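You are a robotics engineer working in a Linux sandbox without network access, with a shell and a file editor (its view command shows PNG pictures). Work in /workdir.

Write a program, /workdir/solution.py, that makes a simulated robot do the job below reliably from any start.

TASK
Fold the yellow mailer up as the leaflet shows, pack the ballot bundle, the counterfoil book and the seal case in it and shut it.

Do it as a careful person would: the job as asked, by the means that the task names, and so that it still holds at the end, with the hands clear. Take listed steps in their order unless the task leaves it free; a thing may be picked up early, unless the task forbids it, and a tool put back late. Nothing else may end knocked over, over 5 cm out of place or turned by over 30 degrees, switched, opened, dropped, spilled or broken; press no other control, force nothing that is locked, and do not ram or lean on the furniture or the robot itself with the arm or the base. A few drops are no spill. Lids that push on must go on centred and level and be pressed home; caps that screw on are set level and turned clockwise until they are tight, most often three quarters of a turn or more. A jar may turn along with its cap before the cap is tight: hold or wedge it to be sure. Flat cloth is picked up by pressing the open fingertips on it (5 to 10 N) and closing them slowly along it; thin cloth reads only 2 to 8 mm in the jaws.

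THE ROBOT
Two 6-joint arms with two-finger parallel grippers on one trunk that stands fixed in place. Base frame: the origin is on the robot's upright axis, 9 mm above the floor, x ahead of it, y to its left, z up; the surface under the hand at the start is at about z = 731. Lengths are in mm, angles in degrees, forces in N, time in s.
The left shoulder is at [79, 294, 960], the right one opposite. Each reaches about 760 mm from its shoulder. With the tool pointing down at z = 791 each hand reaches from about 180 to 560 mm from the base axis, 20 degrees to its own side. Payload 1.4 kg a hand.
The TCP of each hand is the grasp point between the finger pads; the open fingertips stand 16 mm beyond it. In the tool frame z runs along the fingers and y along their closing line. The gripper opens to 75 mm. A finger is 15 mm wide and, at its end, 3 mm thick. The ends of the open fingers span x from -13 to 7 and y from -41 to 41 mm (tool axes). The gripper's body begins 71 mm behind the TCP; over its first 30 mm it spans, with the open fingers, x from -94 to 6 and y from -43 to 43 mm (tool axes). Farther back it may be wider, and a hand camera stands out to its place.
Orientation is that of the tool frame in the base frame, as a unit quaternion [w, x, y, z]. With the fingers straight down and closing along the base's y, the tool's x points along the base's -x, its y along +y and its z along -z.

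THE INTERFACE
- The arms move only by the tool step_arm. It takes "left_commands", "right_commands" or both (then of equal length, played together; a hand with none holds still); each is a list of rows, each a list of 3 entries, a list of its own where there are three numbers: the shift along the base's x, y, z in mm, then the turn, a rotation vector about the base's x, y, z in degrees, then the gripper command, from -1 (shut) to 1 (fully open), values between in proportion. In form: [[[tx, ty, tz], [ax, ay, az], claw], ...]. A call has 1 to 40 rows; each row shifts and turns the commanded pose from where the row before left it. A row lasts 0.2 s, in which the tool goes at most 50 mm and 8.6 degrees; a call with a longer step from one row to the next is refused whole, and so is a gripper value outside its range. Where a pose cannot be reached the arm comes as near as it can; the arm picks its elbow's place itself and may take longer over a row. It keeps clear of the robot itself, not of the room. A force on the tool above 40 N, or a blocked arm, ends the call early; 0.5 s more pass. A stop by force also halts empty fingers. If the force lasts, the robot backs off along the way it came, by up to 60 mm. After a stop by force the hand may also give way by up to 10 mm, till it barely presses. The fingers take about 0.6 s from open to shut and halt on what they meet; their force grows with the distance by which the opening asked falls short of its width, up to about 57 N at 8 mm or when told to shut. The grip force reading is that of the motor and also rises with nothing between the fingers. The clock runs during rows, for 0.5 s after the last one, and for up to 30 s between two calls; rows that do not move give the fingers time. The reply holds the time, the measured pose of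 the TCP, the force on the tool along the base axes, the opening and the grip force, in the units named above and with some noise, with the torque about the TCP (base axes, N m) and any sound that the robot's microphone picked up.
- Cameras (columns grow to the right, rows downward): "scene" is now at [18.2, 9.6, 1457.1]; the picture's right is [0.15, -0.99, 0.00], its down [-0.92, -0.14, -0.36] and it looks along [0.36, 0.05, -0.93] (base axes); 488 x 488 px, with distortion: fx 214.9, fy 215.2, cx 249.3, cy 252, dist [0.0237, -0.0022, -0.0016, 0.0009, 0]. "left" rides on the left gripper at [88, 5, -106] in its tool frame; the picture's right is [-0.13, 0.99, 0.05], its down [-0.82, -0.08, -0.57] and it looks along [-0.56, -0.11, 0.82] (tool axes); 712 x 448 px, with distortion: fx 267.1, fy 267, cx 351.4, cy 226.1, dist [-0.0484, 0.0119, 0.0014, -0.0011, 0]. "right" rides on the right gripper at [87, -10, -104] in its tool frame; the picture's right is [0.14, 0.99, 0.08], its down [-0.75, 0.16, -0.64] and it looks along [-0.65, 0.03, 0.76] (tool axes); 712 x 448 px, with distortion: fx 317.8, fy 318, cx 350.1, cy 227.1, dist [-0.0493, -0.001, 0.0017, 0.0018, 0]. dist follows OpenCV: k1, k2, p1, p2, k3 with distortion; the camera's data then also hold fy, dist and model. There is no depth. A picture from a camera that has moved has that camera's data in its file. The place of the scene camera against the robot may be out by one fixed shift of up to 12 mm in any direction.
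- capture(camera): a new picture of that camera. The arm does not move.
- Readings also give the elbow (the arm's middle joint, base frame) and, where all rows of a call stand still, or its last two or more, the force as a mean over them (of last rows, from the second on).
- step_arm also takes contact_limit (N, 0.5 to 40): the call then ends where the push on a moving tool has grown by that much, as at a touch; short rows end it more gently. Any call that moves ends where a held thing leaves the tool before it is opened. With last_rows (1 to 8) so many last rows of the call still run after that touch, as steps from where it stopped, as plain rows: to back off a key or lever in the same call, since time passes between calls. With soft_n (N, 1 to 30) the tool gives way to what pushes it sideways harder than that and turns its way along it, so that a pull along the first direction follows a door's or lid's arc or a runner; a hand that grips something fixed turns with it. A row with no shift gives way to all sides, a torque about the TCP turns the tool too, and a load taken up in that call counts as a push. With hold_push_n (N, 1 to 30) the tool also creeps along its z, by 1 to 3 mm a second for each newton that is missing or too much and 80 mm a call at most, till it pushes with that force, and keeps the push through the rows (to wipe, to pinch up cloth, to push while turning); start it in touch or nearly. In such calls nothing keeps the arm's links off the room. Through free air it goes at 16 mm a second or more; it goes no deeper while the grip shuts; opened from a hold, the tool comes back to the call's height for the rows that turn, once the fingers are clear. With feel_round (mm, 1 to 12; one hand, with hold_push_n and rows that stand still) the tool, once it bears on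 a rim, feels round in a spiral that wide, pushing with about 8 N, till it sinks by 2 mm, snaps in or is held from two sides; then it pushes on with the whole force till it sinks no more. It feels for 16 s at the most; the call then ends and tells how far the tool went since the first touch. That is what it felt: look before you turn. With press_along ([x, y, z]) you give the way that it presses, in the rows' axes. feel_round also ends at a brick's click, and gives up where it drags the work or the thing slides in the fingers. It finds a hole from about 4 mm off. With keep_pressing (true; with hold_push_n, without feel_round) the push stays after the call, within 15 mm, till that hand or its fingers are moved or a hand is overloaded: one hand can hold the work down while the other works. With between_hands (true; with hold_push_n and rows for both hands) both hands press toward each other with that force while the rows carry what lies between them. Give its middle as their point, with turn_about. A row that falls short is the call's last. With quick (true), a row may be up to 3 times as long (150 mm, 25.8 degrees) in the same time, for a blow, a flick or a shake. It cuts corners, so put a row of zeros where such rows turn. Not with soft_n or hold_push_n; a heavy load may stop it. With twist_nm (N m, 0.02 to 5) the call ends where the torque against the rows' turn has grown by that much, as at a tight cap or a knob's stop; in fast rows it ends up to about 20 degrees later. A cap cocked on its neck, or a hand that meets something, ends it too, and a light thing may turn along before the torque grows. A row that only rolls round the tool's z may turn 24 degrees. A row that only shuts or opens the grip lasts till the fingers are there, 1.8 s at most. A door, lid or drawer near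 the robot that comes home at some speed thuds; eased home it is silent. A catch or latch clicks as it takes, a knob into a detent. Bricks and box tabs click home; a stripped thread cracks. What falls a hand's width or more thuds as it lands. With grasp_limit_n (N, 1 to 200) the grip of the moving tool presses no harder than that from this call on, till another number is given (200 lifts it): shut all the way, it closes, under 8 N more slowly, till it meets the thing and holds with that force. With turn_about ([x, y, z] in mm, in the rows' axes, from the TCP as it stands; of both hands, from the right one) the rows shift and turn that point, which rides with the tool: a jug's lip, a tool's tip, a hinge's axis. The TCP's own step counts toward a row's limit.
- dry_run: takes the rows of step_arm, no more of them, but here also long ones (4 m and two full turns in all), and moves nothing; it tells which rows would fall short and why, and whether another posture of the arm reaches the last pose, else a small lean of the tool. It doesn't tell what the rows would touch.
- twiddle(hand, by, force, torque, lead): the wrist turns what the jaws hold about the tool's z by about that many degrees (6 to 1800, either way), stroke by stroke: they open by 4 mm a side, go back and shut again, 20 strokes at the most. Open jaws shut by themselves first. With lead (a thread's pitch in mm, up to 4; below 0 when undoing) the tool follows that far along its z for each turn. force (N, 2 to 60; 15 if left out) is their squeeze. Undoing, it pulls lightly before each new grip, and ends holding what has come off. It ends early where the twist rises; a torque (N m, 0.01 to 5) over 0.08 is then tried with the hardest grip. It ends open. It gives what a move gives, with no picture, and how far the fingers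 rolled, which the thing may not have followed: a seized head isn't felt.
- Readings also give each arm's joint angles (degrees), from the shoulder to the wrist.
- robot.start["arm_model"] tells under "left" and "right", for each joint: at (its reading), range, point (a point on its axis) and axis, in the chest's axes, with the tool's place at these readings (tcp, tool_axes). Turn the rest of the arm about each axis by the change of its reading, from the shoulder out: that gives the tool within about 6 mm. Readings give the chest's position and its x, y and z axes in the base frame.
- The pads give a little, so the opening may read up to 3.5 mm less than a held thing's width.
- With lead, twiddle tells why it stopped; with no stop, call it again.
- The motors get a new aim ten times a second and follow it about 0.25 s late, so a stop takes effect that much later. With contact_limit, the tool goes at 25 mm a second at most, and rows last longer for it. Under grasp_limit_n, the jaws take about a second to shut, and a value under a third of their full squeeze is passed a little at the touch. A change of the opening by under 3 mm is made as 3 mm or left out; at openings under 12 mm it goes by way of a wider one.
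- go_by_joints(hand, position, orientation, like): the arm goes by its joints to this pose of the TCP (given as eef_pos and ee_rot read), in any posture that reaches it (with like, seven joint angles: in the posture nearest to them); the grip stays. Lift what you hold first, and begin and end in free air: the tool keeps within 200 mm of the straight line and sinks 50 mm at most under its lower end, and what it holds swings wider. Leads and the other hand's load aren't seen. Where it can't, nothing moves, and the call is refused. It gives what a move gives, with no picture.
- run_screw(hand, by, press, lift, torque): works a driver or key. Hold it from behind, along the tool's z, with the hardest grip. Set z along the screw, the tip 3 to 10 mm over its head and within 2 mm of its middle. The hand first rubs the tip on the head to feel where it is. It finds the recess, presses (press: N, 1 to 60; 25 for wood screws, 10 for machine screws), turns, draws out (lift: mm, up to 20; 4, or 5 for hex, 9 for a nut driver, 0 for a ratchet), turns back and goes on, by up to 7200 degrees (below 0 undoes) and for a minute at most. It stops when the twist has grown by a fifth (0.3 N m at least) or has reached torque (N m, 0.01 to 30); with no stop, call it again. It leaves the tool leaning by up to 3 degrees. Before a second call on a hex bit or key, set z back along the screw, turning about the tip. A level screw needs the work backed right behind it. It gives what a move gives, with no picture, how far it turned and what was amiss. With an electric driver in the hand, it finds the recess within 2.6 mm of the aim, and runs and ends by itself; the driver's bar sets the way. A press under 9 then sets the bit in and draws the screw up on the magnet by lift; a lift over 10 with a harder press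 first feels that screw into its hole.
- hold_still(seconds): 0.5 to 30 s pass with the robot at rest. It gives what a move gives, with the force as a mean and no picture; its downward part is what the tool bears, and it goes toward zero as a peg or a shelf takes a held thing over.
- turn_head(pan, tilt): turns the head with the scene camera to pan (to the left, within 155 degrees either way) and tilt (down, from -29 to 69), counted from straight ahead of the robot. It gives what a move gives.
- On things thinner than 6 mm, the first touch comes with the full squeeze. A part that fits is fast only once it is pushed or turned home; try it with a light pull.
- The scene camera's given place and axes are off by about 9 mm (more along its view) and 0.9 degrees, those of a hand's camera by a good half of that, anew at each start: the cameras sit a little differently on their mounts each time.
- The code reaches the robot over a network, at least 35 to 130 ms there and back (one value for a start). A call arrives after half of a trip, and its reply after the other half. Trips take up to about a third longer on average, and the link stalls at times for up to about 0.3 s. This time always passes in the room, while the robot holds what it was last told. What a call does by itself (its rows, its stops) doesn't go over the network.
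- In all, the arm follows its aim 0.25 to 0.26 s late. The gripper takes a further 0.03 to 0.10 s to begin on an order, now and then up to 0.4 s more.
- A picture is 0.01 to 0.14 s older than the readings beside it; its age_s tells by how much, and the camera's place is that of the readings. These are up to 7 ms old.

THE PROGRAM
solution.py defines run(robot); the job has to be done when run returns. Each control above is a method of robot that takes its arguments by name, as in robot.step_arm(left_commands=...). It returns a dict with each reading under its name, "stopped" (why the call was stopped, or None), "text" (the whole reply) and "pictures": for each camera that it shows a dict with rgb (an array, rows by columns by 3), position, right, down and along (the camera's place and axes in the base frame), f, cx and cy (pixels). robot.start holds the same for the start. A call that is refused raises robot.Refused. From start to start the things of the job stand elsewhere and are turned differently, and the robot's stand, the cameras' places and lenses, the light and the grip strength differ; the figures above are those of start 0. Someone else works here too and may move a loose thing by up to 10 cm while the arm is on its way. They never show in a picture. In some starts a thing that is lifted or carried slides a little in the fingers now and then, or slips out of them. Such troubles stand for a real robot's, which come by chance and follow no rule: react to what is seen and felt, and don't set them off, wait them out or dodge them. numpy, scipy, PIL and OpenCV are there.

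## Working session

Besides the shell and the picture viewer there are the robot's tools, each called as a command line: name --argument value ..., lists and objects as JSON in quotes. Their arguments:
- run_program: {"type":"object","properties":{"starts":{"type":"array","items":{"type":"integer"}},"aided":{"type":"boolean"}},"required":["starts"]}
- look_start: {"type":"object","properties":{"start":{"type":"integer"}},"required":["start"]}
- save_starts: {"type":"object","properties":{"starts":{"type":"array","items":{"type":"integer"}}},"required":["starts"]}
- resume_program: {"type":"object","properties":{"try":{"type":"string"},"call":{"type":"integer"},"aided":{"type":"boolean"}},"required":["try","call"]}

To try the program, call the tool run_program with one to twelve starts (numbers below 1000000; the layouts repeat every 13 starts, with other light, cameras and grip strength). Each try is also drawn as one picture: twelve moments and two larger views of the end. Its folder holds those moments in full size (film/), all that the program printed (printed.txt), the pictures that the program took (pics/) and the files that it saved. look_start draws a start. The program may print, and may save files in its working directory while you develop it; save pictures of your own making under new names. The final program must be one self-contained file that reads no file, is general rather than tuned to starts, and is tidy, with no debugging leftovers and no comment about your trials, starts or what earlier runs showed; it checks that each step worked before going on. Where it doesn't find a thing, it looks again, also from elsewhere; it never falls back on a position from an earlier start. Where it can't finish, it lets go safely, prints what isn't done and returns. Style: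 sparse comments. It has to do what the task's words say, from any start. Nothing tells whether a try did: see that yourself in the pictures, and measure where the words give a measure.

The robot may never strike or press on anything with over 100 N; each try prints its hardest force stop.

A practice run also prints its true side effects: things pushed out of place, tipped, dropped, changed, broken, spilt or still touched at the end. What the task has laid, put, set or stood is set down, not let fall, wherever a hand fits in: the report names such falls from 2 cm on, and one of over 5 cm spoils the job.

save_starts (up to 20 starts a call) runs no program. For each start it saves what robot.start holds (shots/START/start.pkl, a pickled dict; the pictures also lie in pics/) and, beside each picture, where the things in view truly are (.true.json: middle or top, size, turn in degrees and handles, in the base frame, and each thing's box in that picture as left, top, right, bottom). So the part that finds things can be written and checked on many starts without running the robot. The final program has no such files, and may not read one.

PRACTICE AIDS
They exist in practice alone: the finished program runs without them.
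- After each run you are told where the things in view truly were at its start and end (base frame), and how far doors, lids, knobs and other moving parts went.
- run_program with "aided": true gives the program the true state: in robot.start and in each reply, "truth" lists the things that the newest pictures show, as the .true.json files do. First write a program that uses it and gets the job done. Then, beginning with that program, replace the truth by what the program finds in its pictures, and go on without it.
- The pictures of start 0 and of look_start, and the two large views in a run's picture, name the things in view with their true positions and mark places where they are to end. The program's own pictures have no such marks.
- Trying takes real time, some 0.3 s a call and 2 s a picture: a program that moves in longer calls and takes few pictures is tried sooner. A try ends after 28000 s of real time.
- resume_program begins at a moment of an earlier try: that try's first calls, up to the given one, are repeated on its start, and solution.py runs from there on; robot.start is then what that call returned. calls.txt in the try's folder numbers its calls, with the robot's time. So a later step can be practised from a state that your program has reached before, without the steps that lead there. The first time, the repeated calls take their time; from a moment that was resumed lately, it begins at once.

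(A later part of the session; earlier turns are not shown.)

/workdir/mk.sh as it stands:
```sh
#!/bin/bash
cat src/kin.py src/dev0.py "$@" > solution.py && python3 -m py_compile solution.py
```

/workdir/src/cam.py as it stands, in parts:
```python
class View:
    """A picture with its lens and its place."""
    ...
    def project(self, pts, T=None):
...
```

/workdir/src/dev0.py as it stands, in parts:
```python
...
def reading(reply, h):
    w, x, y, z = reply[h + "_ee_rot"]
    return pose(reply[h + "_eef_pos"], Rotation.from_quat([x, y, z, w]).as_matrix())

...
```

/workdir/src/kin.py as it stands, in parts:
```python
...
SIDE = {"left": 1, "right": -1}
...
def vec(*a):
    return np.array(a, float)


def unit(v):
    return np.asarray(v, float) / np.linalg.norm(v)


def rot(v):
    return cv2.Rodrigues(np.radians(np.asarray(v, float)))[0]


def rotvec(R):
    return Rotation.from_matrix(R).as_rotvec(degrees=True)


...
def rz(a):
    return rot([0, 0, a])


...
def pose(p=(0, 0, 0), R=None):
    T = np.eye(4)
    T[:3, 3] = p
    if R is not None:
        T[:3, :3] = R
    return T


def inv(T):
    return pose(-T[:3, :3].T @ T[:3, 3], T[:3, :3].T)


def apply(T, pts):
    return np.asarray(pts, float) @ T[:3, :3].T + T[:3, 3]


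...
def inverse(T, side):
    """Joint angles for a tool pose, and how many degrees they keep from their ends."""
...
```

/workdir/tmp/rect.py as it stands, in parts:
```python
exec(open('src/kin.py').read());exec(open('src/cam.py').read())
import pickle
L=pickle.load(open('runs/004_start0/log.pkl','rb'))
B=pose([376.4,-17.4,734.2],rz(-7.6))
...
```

View /workdir/tmp/a.png

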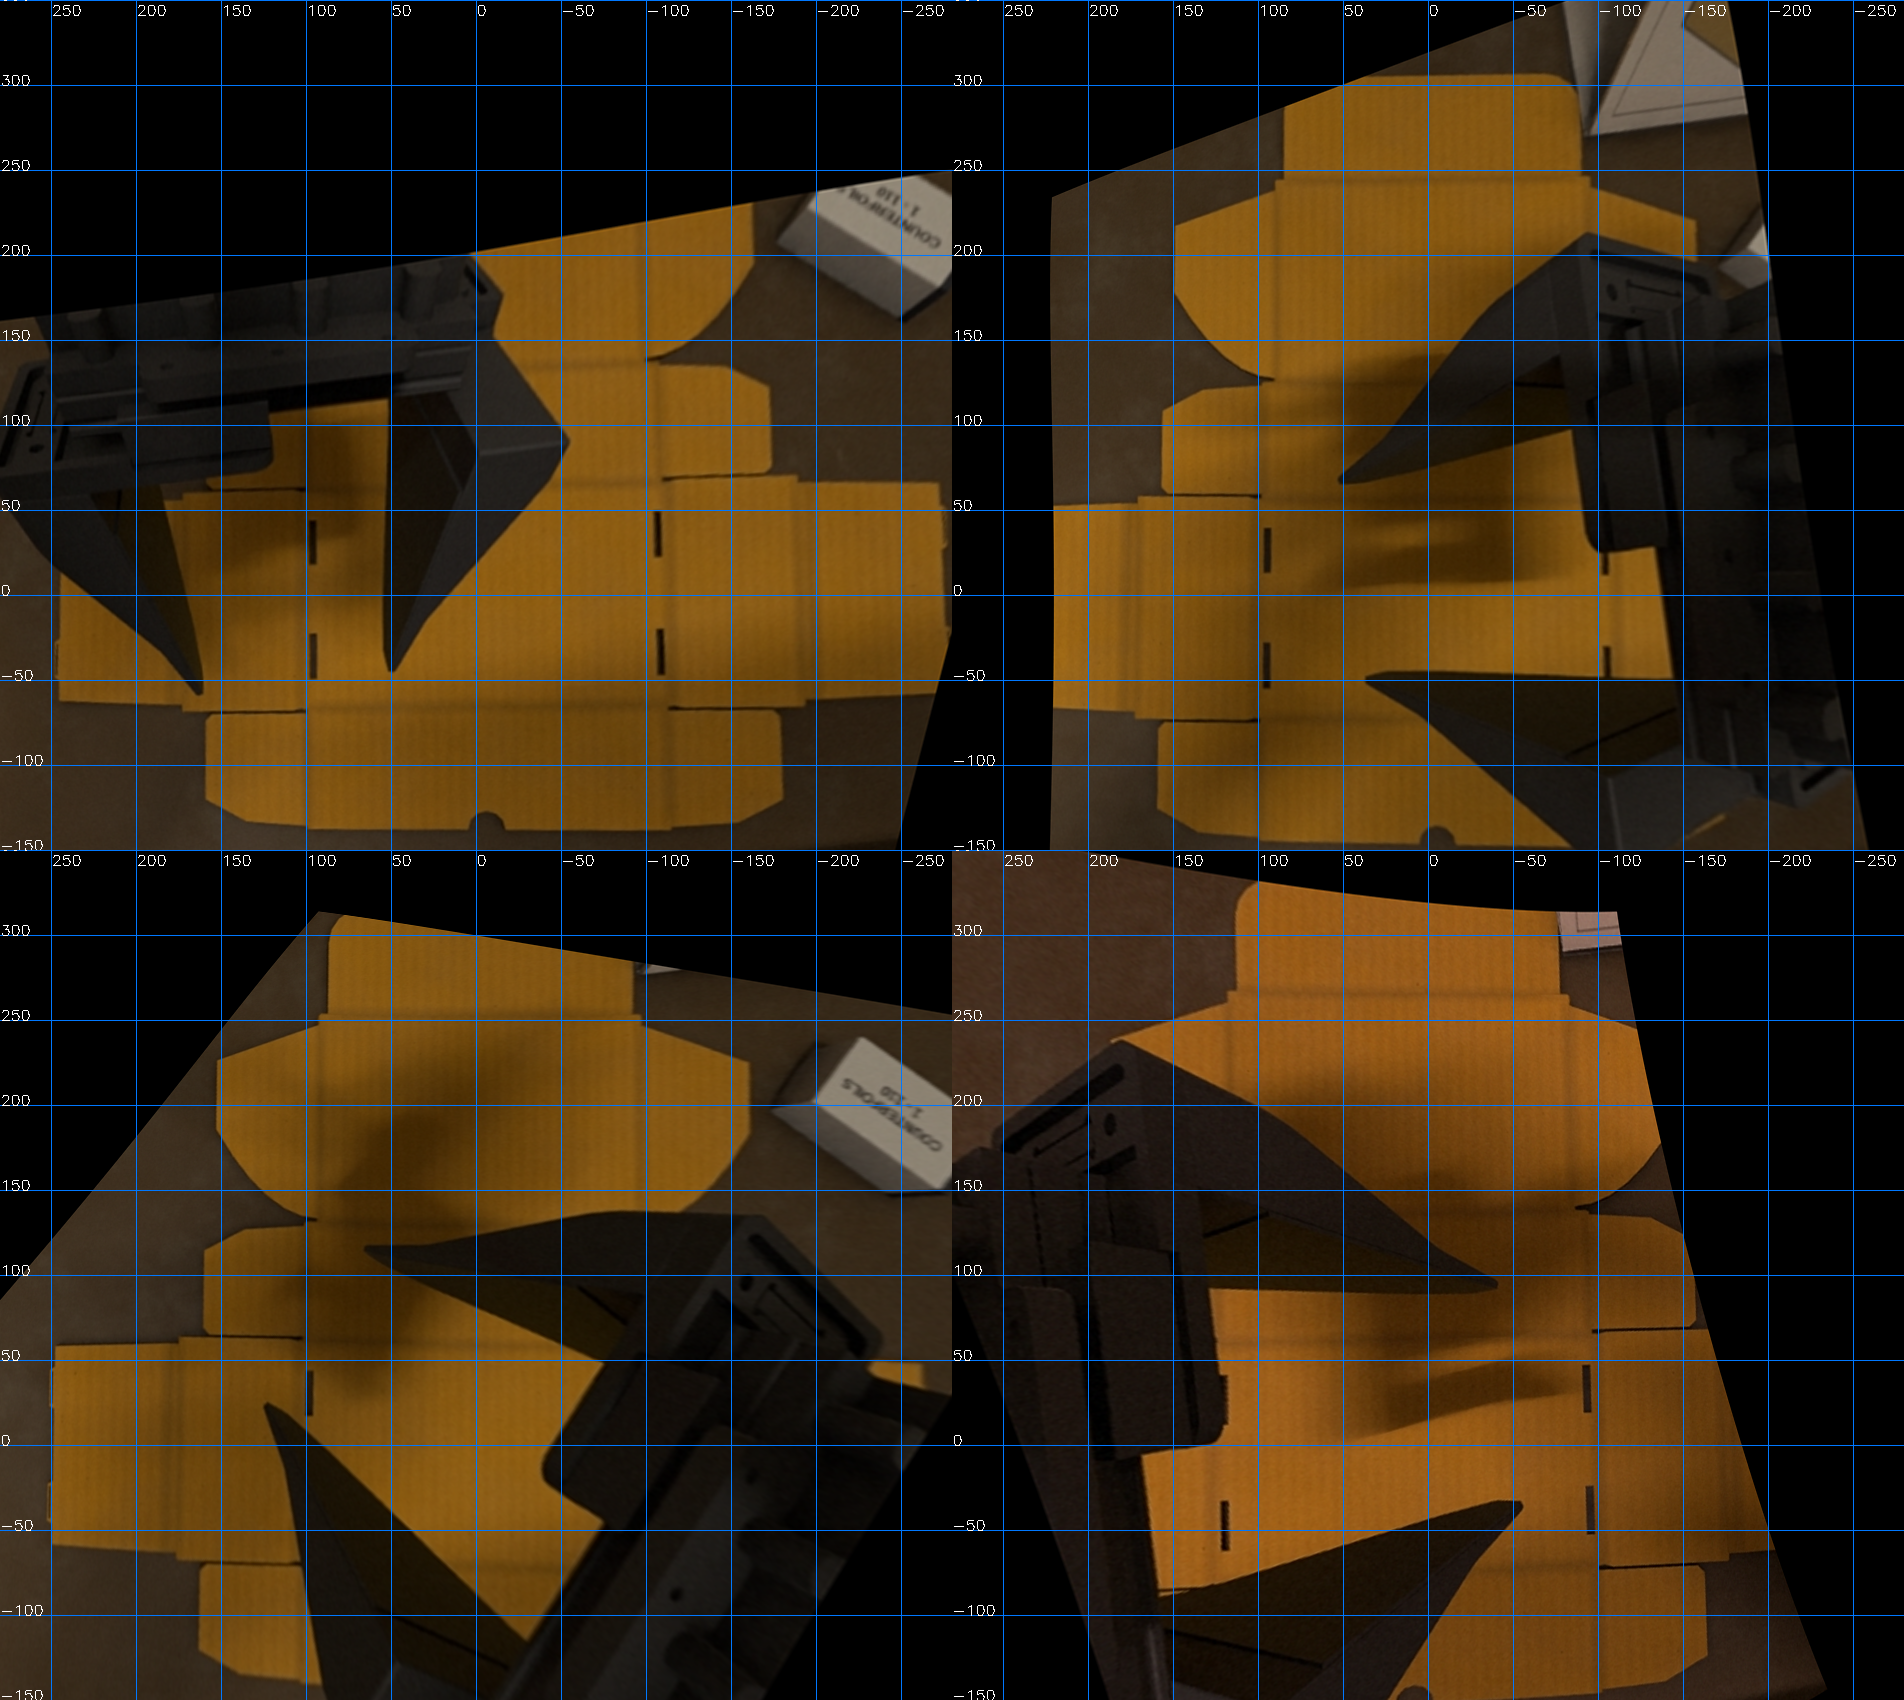

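```bash
cd /workdir && cat > crop.py <<'E'
import sys,pickle,numpy as np,cv2,glob
# usage: crop.py run scale idx:x0,y0,x1,y1 ...   (coordinates in the turned picture)
d=sorted(glob.glob(f'runs/{sys.argv[1]}*'))[-1]; L=pickle.load(open(d+'/log.pkl','rb'));sc=float(sys.argv[2]);ims=[]
for a in sys.argv[3:]:
    i,_,r=a.partition(':'); c,p=list(L[int(i)]['reply']['pictures'].items())[0]; im=p['rgb'] if c=='scene' else p['rgb'][::-1,::-1]
    if r: x0,y0,x1,y1=map(int,r.split(','));im=im[y0:y1,x0:x1]
    im=(255*(im/255.)**0.7).astype(np.uint8)
    ims.append(cv2.resize(im,None,fx=sc,fy=sc,interpolation=cv2.INTER_CUBIC))
H=max(i.shape[0] for i in ims)
cv2.imwrite('tmp/a.png',np.hstack([np.pad(i,((0,H-i.shape[0]),(0,4),(0,0))) for i in ims])[...,::-1])
E
python3 crop.py 004_start0 3 46:60,160,420,440 15:0,230,300,448
```

```text
(no output)
```

View /workdir/tmp/a.png

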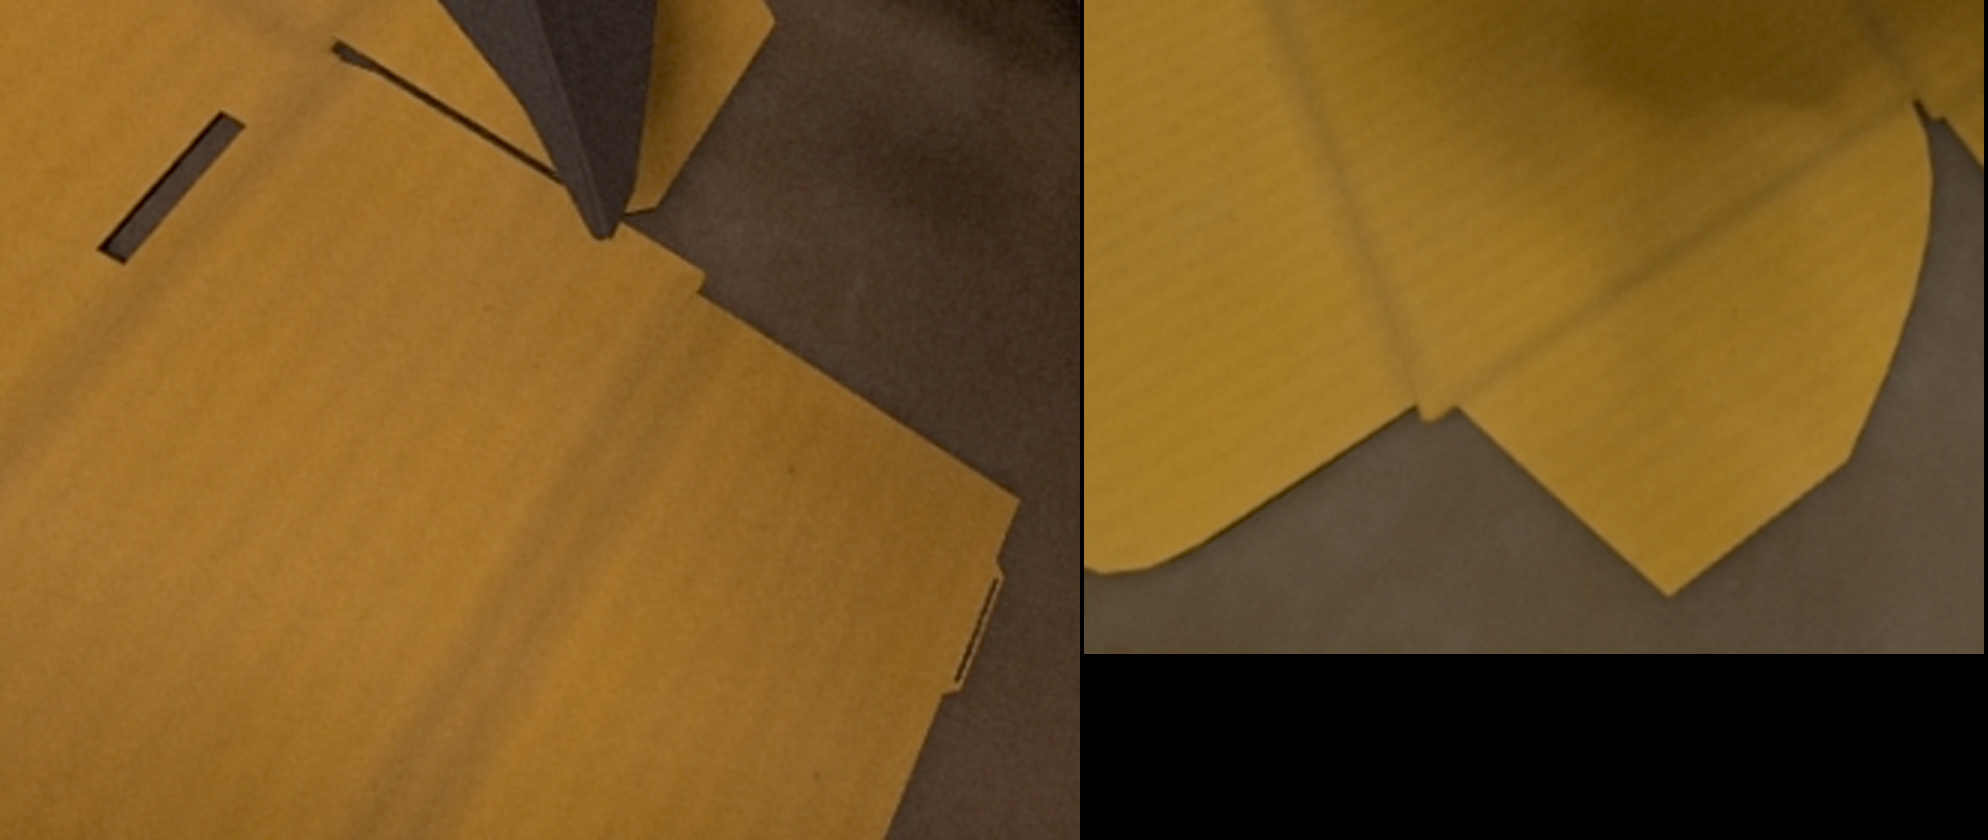

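```bash
cd /workdir && cat > tmp/fit0.py <<'E'
exec(open('src/kin.py').read());exec(open('src/cam.py').read());exec(open('src/dev0.py').read())
L=pickle.load(open('runs/004_start0/log.pkl','rb'))
out=[]
for i,h,y in ((30,'right',37.5),(30,'right',-37.5),(17,'left',37.5),(15,'left',-37.5)):
    v=View(L[i]['reply']['pictures'][h]);T=reading(L[i]['last'],h)
    s=5
    Z,X=np.meshgrid(np.arange(-90,30,1/s),np.arange(-70,25,1/s),indexing='ij')
    px=v.project(apply(T,np.stack([X,0*X+y,Z],-1))).astype(np.float32)
    im=cv2.remap(v.rgb,px[...,0],px[...,1],cv2.INTER_CUBIC);im=(255*(im/255.)**0.55).astype(np.uint8)
    for u in range(-90,31,10): cv2.line(im,(0,int((u+90)*s)),(2000,int((u+90)*s)),(0,120,255),1);cv2.putText(im,str(u),(0,int((u+90)*s)),0,.5,(255,255,255))
    for u in range(-70,25,10): cv2.line(im,(int((u+70)*s),0),(int((u+70)*s),2000),(0,120,255),1);cv2.putText(im,str(u),(int((u+70)*s),15),0,.5,(255,255,255))
    out.append(im)
a=np.hstack(out)
b=np.hstack([cv2.resize(L[i]['reply']['pictures']['left']['rgb'][::-1,::-1][60:250,255:413],None,fx=4,fy=4,interpolation=cv2.INTER_CUBIC) for i in (55,57,59)]);b=(255*(b/255.)**0.5).astype(np.uint8)
cv2.imwrite('tmp/a.png',np.vstack([a[:,:b.shape[1]],b])[...,::-1])
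print(L[30]['reply'].keys())
E
python3 tmp/fit0.py
```

```text
dict_keys(['stopped', 'text', 'taken', 'truth', 'pictures'])
```

View /workdir/tmp/a.png

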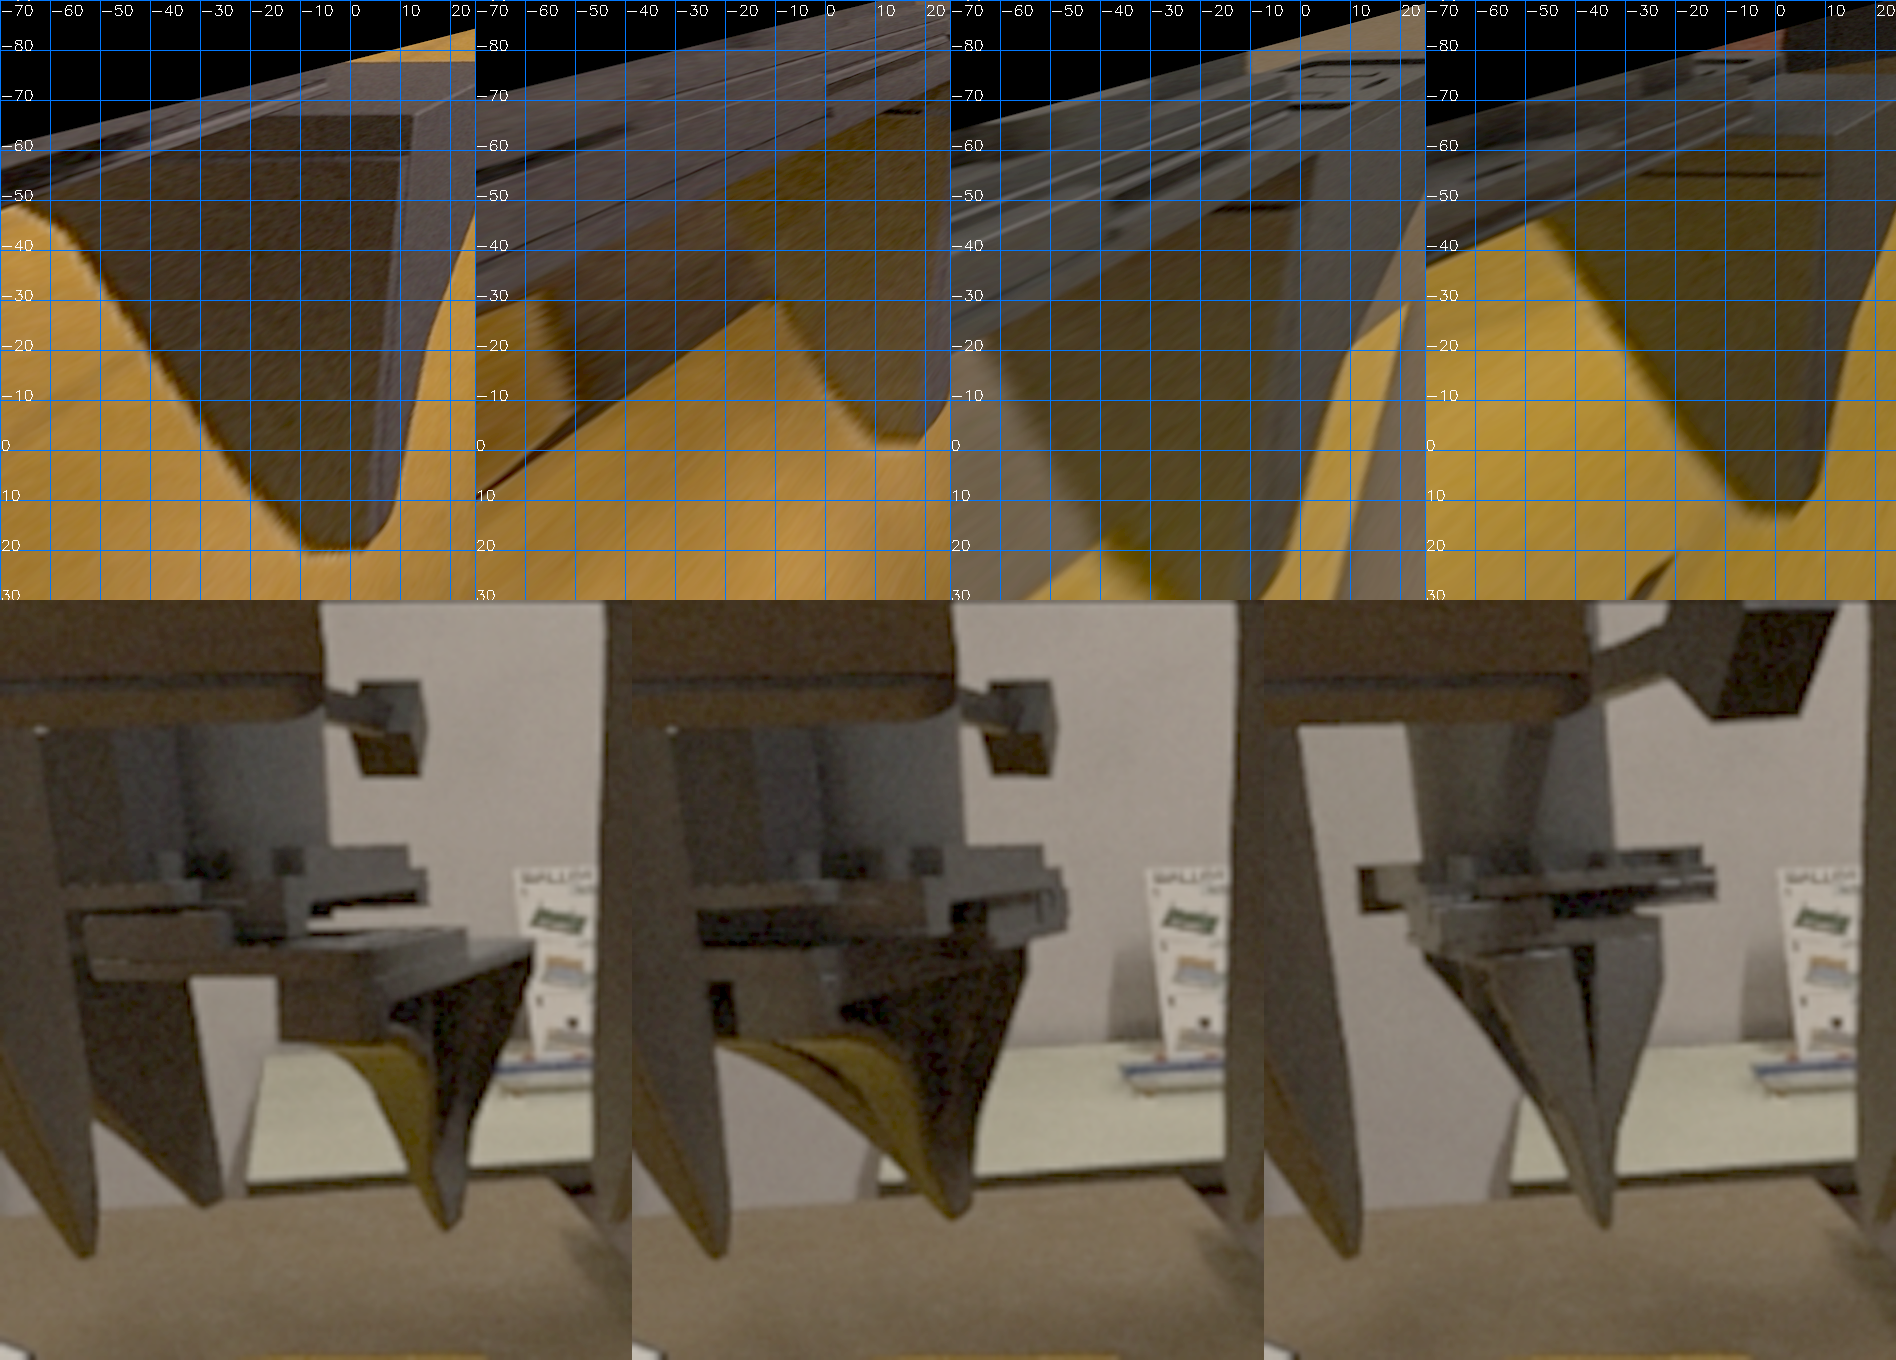

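```bash
cd /workdir && cat > tmp/fitlib.py <<'E'
exec(open('src/kin.py').read());exec(open('src/cam.py').read());exec(open('src/dev0.py').read())
HALF=[(-129,0),(-132,7.5),(-139.5,10.5),(-139.5,105),(-138,105),(-136,143),(-123,165),(-71,165),(-68.5,162),None,(-66.5,166),(-66.5,181.3),(-62.5,181.3),(-62,258),(62,258),(62.5,181.3),(66.5,181.3),(66.5,166),None,(68.5,162),(71,165),(123,165),(136,143),(137.5,115),None,(146,115),(156,131),(173,147),(195,160),(240,160),(263,97),(269.3,97),(269.3,92),(318,91),(330,85),(335,73),(335,0)]
def samples(step=4):
    P,N=[],[]
    for a,b in zip(HALF,HALF[1:]):
        if a is None or b is None: continue
        a,b=vec(*a),vec(*b);n=int(np.linalg.norm(b-a)/step)
        if n<2: continue
        t=unit(b-a)
        for k in range(n): 
            p=a+(b-a)*(k+.5)/n
            if p[1]>255 and 18<abs(p[0])<50: continue
            for s in (1,-1): P.append([p[0],s*p[1],1.5]);N.append([-t[1],s*t[0],0])
    for s in(1,-1):
        for u in (24,29,34,39,44):
            for su in (1,-1):
                P+= [[u*su,s*99.3,1.5],[u*su,s*103.7,1.5]];N+=[[0,s,0],[0,-s,0]]
    return np.array(P),np.array(N)
def hand_mask(v,T,opening,grow=12):
    m=np.zeros(v.rgb.shape[:2],np.uint8);o=opening/2
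    for s in(1,-1):
        pts=[(x,s*y,z) for xs,t,z in(((-8,4),3,16),((-35,7),8,-22),((-62,9),27,-68)) for x in xs for y in(o,o+t)]
        cv2.fillConvexPoly(m,cv2.convexHull(v.project(apply(T,pts)).astype(np.int32)),1)
    pts=[(x,y,z) for x in(-94,8) for y in(-o-27,o+27) for z in(-60,-110)]
    cv2.fillConvexPoly(m,cv2.convexHull(v.project(apply(T,pts)).astype(np.int32)),1)
    return cv2.dilate(m,cv2.getStructuringElement(cv2.MORPH_ELLIPSE,(2*grow+1,)*2))>0
def feature(rgb):
    f=cv2.GaussianBlur(rgb.astype(np.float32),(0,0),.7)
    return np.maximum(f[...,1]-f[...,2],0)+15
def samp(im,px): return cv2.remap(im,px[...,0].astype(np.float32),px[...,1].astype(np.float32),cv2.INTER_LINEAR,borderValue=np.nan)
def matches(v,F,T,P,N,rng):
    a=v.project(P,T);t=v.project(P+np.cross(N,[0,0,1]),T)-a;n=np.c_[-t[:,1],t[:,0]];n/=np.linalg.norm(n,axis=1)[:,None]
    n*=np.sign(np.sum(n*(v.project(P+N,T)-a),1))[:,None]
    d=np.arange(-rng-2,rng+2.01,.5)
    S=samp(F,a[:,None]+n[:,None]*d[:,None])
    G=(S[:,:-4]-S[:,4:]);ok=np.isfinite(S[:,len(d)//2]);G=np.nan_to_num(G/np.nanmax(np.nan_to_num(S,nan=1),1)[:,None]);d=d[2:-2]
    k=np.argmax((G*np.exp(-.5*(d/rng)**2))[:,1:-1],1)+1;i=np.arange(len(k))
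    k=np.clip(k+(G[i,k+1]>G[i,k])-(G[i,k-1]>G[i,k])*1,1,len(d)-2)
    g0,g1,g2=G[i,k-1],G[i,k],G[i,k+1]
    ok&=(g1>.15)&(g1>=g0)&(g1>=g2)&(g0>0)&(g2>0)&(apply(inv(T),P)[:,2]>30)
    off=d[k]+.25*(g0-g2)/np.minimum(g0-2*g1+g2,-1e-6)
    return ok,a+n*off[:,None],n
def fit(v,mask,B,T):
    P,N=samples();P=apply(B,P);N=N@B[:3,:3].T
    F=feature(v.rgb);F[mask]=np.nan
    T0=T.copy();x=np.zeros(6)
    mk=lambda x:T0@pose(x[:3],rot(x[3:]))
    for rng in(30,24,16,10,6,4,2.5,2,2):
        ok,m,n=matches(v,F,mk(x),P,N,rng)
        sc=rng/4
        def res(x):
            r=np.sum((v.project(P[ok],mk(x))-m[ok])*n[ok],1)/sc
            return np.r_[np.sign(r)*np.sqrt(np.log1p(r*r)),x/vec(10,10,10,3,3,3)]
        x=least_squares(res,x,max_nfev=15).x
    r=np.sum((v.project(P[ok],mk(x))-m[ok])*n[ok],1)
    return mk(x),ok.sum(),np.sqrt(np.mean(r*r))
E
cat > tmp/fit1.py <<'E'
exec(open('tmp/fitlib.py').read())
s=3.2
U,V=np.meshgrid(np.arange(-150,350,1/s),np.arange(0,275,1/s))
acc=np.zeros(U.shape+(3,));W=np.zeros(U.shape)+1e-9;D=[]
for run,z in(('004_start0',732.7),('004_start13',749.3)):
  L=pickle.load(open(f'runs/{run}/log.pkl','rb'))
  B=pose([376.4,-17.4,z],rz(-7.6))
  for i,e in enumerate(L[:51]):
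    for h,p in e['reply'].get('pictures',{}).items():
        if i==0: continue
        v=View(p)
        mask=hand_mask(v,reading(e['last'],h),e['last'][h+'_opening']) if h!='scene' else np.zeros(v.rgb.shape[:2],bool)
        T,n,r=fit(v,mask,B,v.T)
        if h!='scene':
            Tt=reading(e['last'],h);E=T@inv(v.T)@Tt
            print(i,h,n,round(r,2),'cam',T[:3,3]-v.T[:3,3],'tcp',E[:3,3]-Tt[:3,3],'rot',rotvec(T[:3,:3]@v.T[:3,:3].T),'dq',inverse(E,SIDE[h])[0]-inverse(Tt,SIDE[h])[0])
            D.append((run,i,h,Tt,v.T,T,n,r))
        else: print(i,h,n,round(r,2),T[:3,3]-v.T[:3,3],rotvec(T[:3,:3]@v.T[:3,:3].T))
        if r<1 and h!='scene' and n>100:
          for sg in(1,-1):
            Pw=apply(B,np.stack([U,sg*V,0*U+1.5],-1));px=v.project(Pw,T)
            w=np.nan_to_num(samp((~mask).astype(np.float32),px))*(apply(inv(T),Pw)[...,2]>50)/np.linalg.norm(Pw-T[:3,3],axis=-1)**6*1e14
            acc+=w[...,None]*np.nan_to_num(samp(v.rgb.astype(np.float32),px));W+=w
pickle.dump(D,open('tmp/D.pkl','wb'))
im=np.clip(acc/W[...,None]*1.5,0,255).astype(np.uint8)
pickle.dump(im,open('tmp/mean.pkl','wb'))
for a,b in zip(HALF,HALF[1:]):
    if a and b: cv2.line(im,(int((a[0]+150)*s*16),int(a[1]*s*16)),(int((b[0]+150)*s*16),int(b[1]*s*16)),(0,120,255),1,cv2.LINE_AA,4)
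cv2.imwrite('tmp/a.png',im[...,::-1])
E
python3 tmp/fit1.py
```

```text
3 scene 452 0.34 [-19.4   5.1   0.3] [-0.  -0.8 -0.4]
5 left 294 0.69 cam [-8.8 -1.   2.2] tcp [-5.5  3.1  4.4] rot [ 1.7 -1.7  0.6] dq [ 0.8 -2.7  3.3 -1.2  2.2  1.5]
7 left 217 0.71 cam [-10.   -1.6   4.5] tcp [-4.8  2.8  5.9] rot [ 2.  -2.3 -0.1] dq [ 0.9 -3.2  3.2 -1.5  2.3  1.8]
9 left 163 0.78 cam [-0.3  1.3 10.8] tcp [ 3.6  3.8 10.6] rot [ 1.  -1.5  0.5] dq [-0.2 -1.2 -0.4  1.3  1.6  0.9]
11 left 189 0.61 cam [2.4 2.4 9.6] tcp [6.4 4.3 8.8] rot [ 0.9 -1.7  0.3] dq [-0.4 -0.4 -1.   0.9  1.8  0.3]
13 left 178 0.9 cam [ 1.6  4.1 10.2] tcp [4.2 6.5 8.1] rot [ 1.3 -0.9  0.6] dq [-0.5 -0.7 -0.6  1.3  1.6  0.2]
15 left 176 0.66 cam [ 6.8  1.3 10.6] tcp [8.7 3.  9.2] rot [ 1.1 -0.6  0.8] dq [-0.5  1.1 -3.9  3.   1.3  0.3]
17 left 135 0.54 cam [-8.4 -7.3  4.4] tcp [-6.7 -2.6  6.5] rot [ 2.2 -0.8  0. ] dq [ 1.5 -2.4  1.7  0.1  2.   1.9]
19 left 177 0.59 cam [-8.   3.4  2.8] tcp [-6.1  7.8  1. ] rot [ 2.  -0.6  0.8] dq [-0.2 -2.5  3.2 -1.1  2.1  0.7]
21 left 279 0.68 cam [-9.6  5.6  1.2] tcp [-6.7  9.1  2. ] rot [ 1.3 -1.3  1. ] dq [ 0.4 -2.6  3.6 -1.2  2.1  0.9]
23 left 305 0.7 cam [-9.5  5.6  1.2] tcp [-6.6  8.9  2.2] rot [ 1.2 -1.4  0.9] dq [ 0.4 -2.6  3.6 -1.2  2.1  0.9]
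25 left 275 0.7 cam [-9.8  5.5  1.3] tcp [-6.8  9.1  2.2] rot [ 1.3 -1.4  1. ] dq [ 0.4 -2.6  3.6 -1.2  2.2  0.9]
28 right 180 0.83 cam [ 5.1  5.8 -5.3] tcp [ 5.  -1.  -5.9] rot [-2.3  0.2 -1.8] dq [ 0.1  2.3 -2.4  1.2  1.8  2. ]
30 right 144 0.67 cam [ 8.4  7.9 -4.7] tcp [ 6.4  0.5 -5.6] rot [-3.   0.9 -1. ] dq [ 0.2  3.5 -4.4  2.7  1.7  2.1]
32 right 150 0.9 cam [ 1.5  6.5 -0.6] tcp [ 3.7 -0.5 -2.5] rot [-2.9 -0.4 -1.7] dq [-0.   2.7 -3.   2.2  1.6  2.5]
34 right 133 0.46 cam [-0.2  0.7 -1.6] tcp [ 2.  -4.5 -3.5] rot [-2.4 -0.4 -1.6] dq [-0.2  2.3 -2.4  1.9  1.6  1.9]
36 right 129 0.92 cam [-5.5  3.  -2.5] tcp [-4.2 -0.5 -5.4] rot [-2.1  0.8 -1.9] dq [ 0.7  1.7 -1.1  1.1  1.3  2.6]
38 right 129 0.83 cam [-4.  -0.3 -2.1] tcp [-2.8 -4.9 -4.4] rot [-3.   0.1 -1.9] dq [ 0.5  1.8 -1.4  1.8  2.5  2.4]
40 right 91 0.82 cam [  4.4  20.9 -15.3] tcp [  4.3   5.8 -10.2] rot [-6.5 -0.5 -1.6] dq [ 3.1  1.3 -1.3 -0.3  5.6  5.7]
42 right 147 0.67 cam [ 8.6  7.7 -3.4] tcp [ 6.8  3.2 -8.2] rot [-1.8  2.1 -1.3] dq [ 0.5  3.3 -4.   1.8  1.2  2.2]
44 right 204 0.71 cam [ 3.5  4.4 -2.9] tcp [ 4.3 -1.9 -6.7] rot [-2.2  0.9 -2. ] dq [-0.1  2.8 -2.8  2.1  1.6  1.6]
46 right 55 0.51 cam [ 7.2 16.7 -7.7] tcp [ 5.7  5.5 -5.7] rot [-4.9  0.5 -0.9] dq [  1.4   7.1 -11.    7.1   3.1   4.1]
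48 right 52 0.53 cam [ 7.2 16.8 -7.7] tcp [ 5.6  5.6 -5.7] rot [-4.9  0.5 -0.8] dq [  1.4   7.1 -11.    7.1   3.1   4.1]
50 right 43 0.3 cam [ 8.  23.6 -9.7] tcp [ 6.2  8.1 -6.5] rot [-6.8  0.6 -0.9] dq [  2.2   9.6 -15.   10.    4.4   5.6]
3 scene 446 0.37 [  7.2  -0.6 -19.2] [-0.7 -0.1 -0.1]
5 left 218 0.8 cam [ 0.4 -5.  -2.7] tcp [ 2.4 -2.1 -1.7] rot [ 1.4 -1.   0.2] dq [ 0.7  0.6 -0.9  0.   1.7  1. ]
7 left 147 0.74 cam [ 2.  -5.8 -2.3] tcp [ 2.9 -2.6 -2.3] rot [ 1.6 -0.5 -0.4] dq [ 0.7  1.3 -2.1  0.9  1.4  0.9]
9 left 158 0.93 cam [-1.  -6.9  2. ] tcp [ 1.5 -4.   1.3] rot [ 1.3 -1.1  0.3] dq [ 0.7  1.1 -2.   1.3  1.2  1.6]
11 left 146 0.63 cam [-0.6 -3.4  1.5] tcp [ 1.9 -0.7  0.4] rot [ 1.3 -1.2  0.1] dq [ 0.4  1.2 -1.9  1.1  1.6  0.9]
13 left 142 1.05 cam [-6.  -5.   4.6] tcp [-3.4 -1.2  1.5] rot [ 2.2 -1.2  0.4] dq [ 1.4 -0.   0.2  0.2  2.4  1.8]
15 left 129 0.87 cam [-1.7 -3.4  4.1] tcp [ 0.2 -0.   2.2] rot [ 1.9 -0.8  0.4] dq [ 0.7  0.7 -1.2  1.2  2.   1.1]
17 left 89 0.4 cam [ -1.9 -10.3  -8.3] tcp [ 1.8 -4.5 -5.3] rot [ 2.9 -1.8 -0.1] dq [ 1.9 -0.3  0.6 -1.8  3.   2.2]
19 left 139 0.57 cam [ 1.6 -3.6  0.4] tcp [ 1.9 -0.7 -1.7] rot [ 1.7 -0.1  0.2] dq [ 0.5  0.5 -1.1  0.6  1.7  0.8]
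21 left 225 0.65 cam [-1.8 -3.4 -1.3] tcp [-0.1 -0.5 -1.8] rot [ 1.5 -0.7  0.6] dq [ 0.7  0.5 -0.5  0.4  1.8  0.9]
23 left 247 0.75 cam [-1.1 -3.2 -1.2] tcp [ 0.5 -0.4 -1.6] rot [ 1.5 -0.8  0.5] dq [ 0.7  0.6 -0.6  0.4  1.8  0.8]
25 left 221 0.73 cam [-1.8 -3.6 -1.3] tcp [-0.1 -0.6 -1.8] rot [ 1.5 -0.8  0.6] dq [ 0.8  0.6 -0.5  0.3  2.   0.9]
28 right 169 0.69 cam [-1.6  1.7  1.9] tcp [-1.4 -6.2  1.6] rot [-2.6  0.  -2. ] dq [-0.  -0.  -0.3  1.4  2.2  2.1]
30 right 119 0.66 cam [1.3 3.6 3.2] tcp [ 1.3 -4.9  2.8] rot [-3.4  0.  -1.1] dq [ 0.   0.4 -1.3  1.9  2.4  2.3]
32 right 156 0.7 cam [3.  1.9 8. ] tcp [ 6.3 -6.   5.9] rot [-3.2 -0.9 -1.8] dq [-0.7  1.4 -2.7  3.1  2.4  2.1]
34 right 164 0.47 cam [ 3.4 -3.   7. ] tcp [ 6.9 -8.1  4.9] rot [-2.3 -0.9 -1.7] dq [-0.8  1.6 -3.1  2.8  2.1  1.4]
36 right 147 0.82 cam [ 1.7 -3.2  6.6] tcp [ 3.7 -7.4  3.1] rot [-2.4  0.6 -2.1] dq [-0.6  1.4 -2.8  3.1  1.7  1.5]
38 right 110 0.88 cam [-0.6 -4.8  4.6] tcp [ 2.3 -7.5  2.4] rot [-2.3 -0.4 -2.5] dq [-0.2  1.2 -2.1  2.2  2.2  2.3]
40 right 91 0.64 cam [ 0.7 15.8 -4.5] tcp [-1.4  2.8 -1.1] rot [-5.4  0.5 -1.5] dq [ 2.3 -0.  -0.8  1.4  4.5  4.7]
42 right 133 0.64 cam [3.7 0.5 0.6] tcp [ 1.8 -4.9 -4.9] rot [-2.2  2.2 -1.5] dq [-0.4  1.8 -2.1  2.1  1.6  1.5]
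44 right 209 0.66 cam [-2.5 -2.6  1.8] tcp [-0.9 -9.9 -1.7] rot [-2.3  0.7 -2.4] dq [-0.5  0.4 -0.4  1.9  1.9  1.6]
46 right 53 0.46 cam [ 3.  14.2  1.7] tcp [2.3 2.2 4.4] rot [-5.1  0.1 -0.9] dq [ 1.3  4.1 -7.4  6.2  3.5  4.1]
48 right 48 0.46 cam [ 2.7 14.3  1.8] tcp [1.9 2.2 4.4] rot [-5.2  0.2 -0.9] dq [ 1.3  4.1 -7.3  6.3  3.5  4.2]
50 right 41 0.32 cam [ 3.7 20.8  0.2] tcp [2.4 4.9 3.9] rot [-7.   0.4 -0.8] dq [  2.    6.3 -10.8   8.9   4.7   5.6]
```

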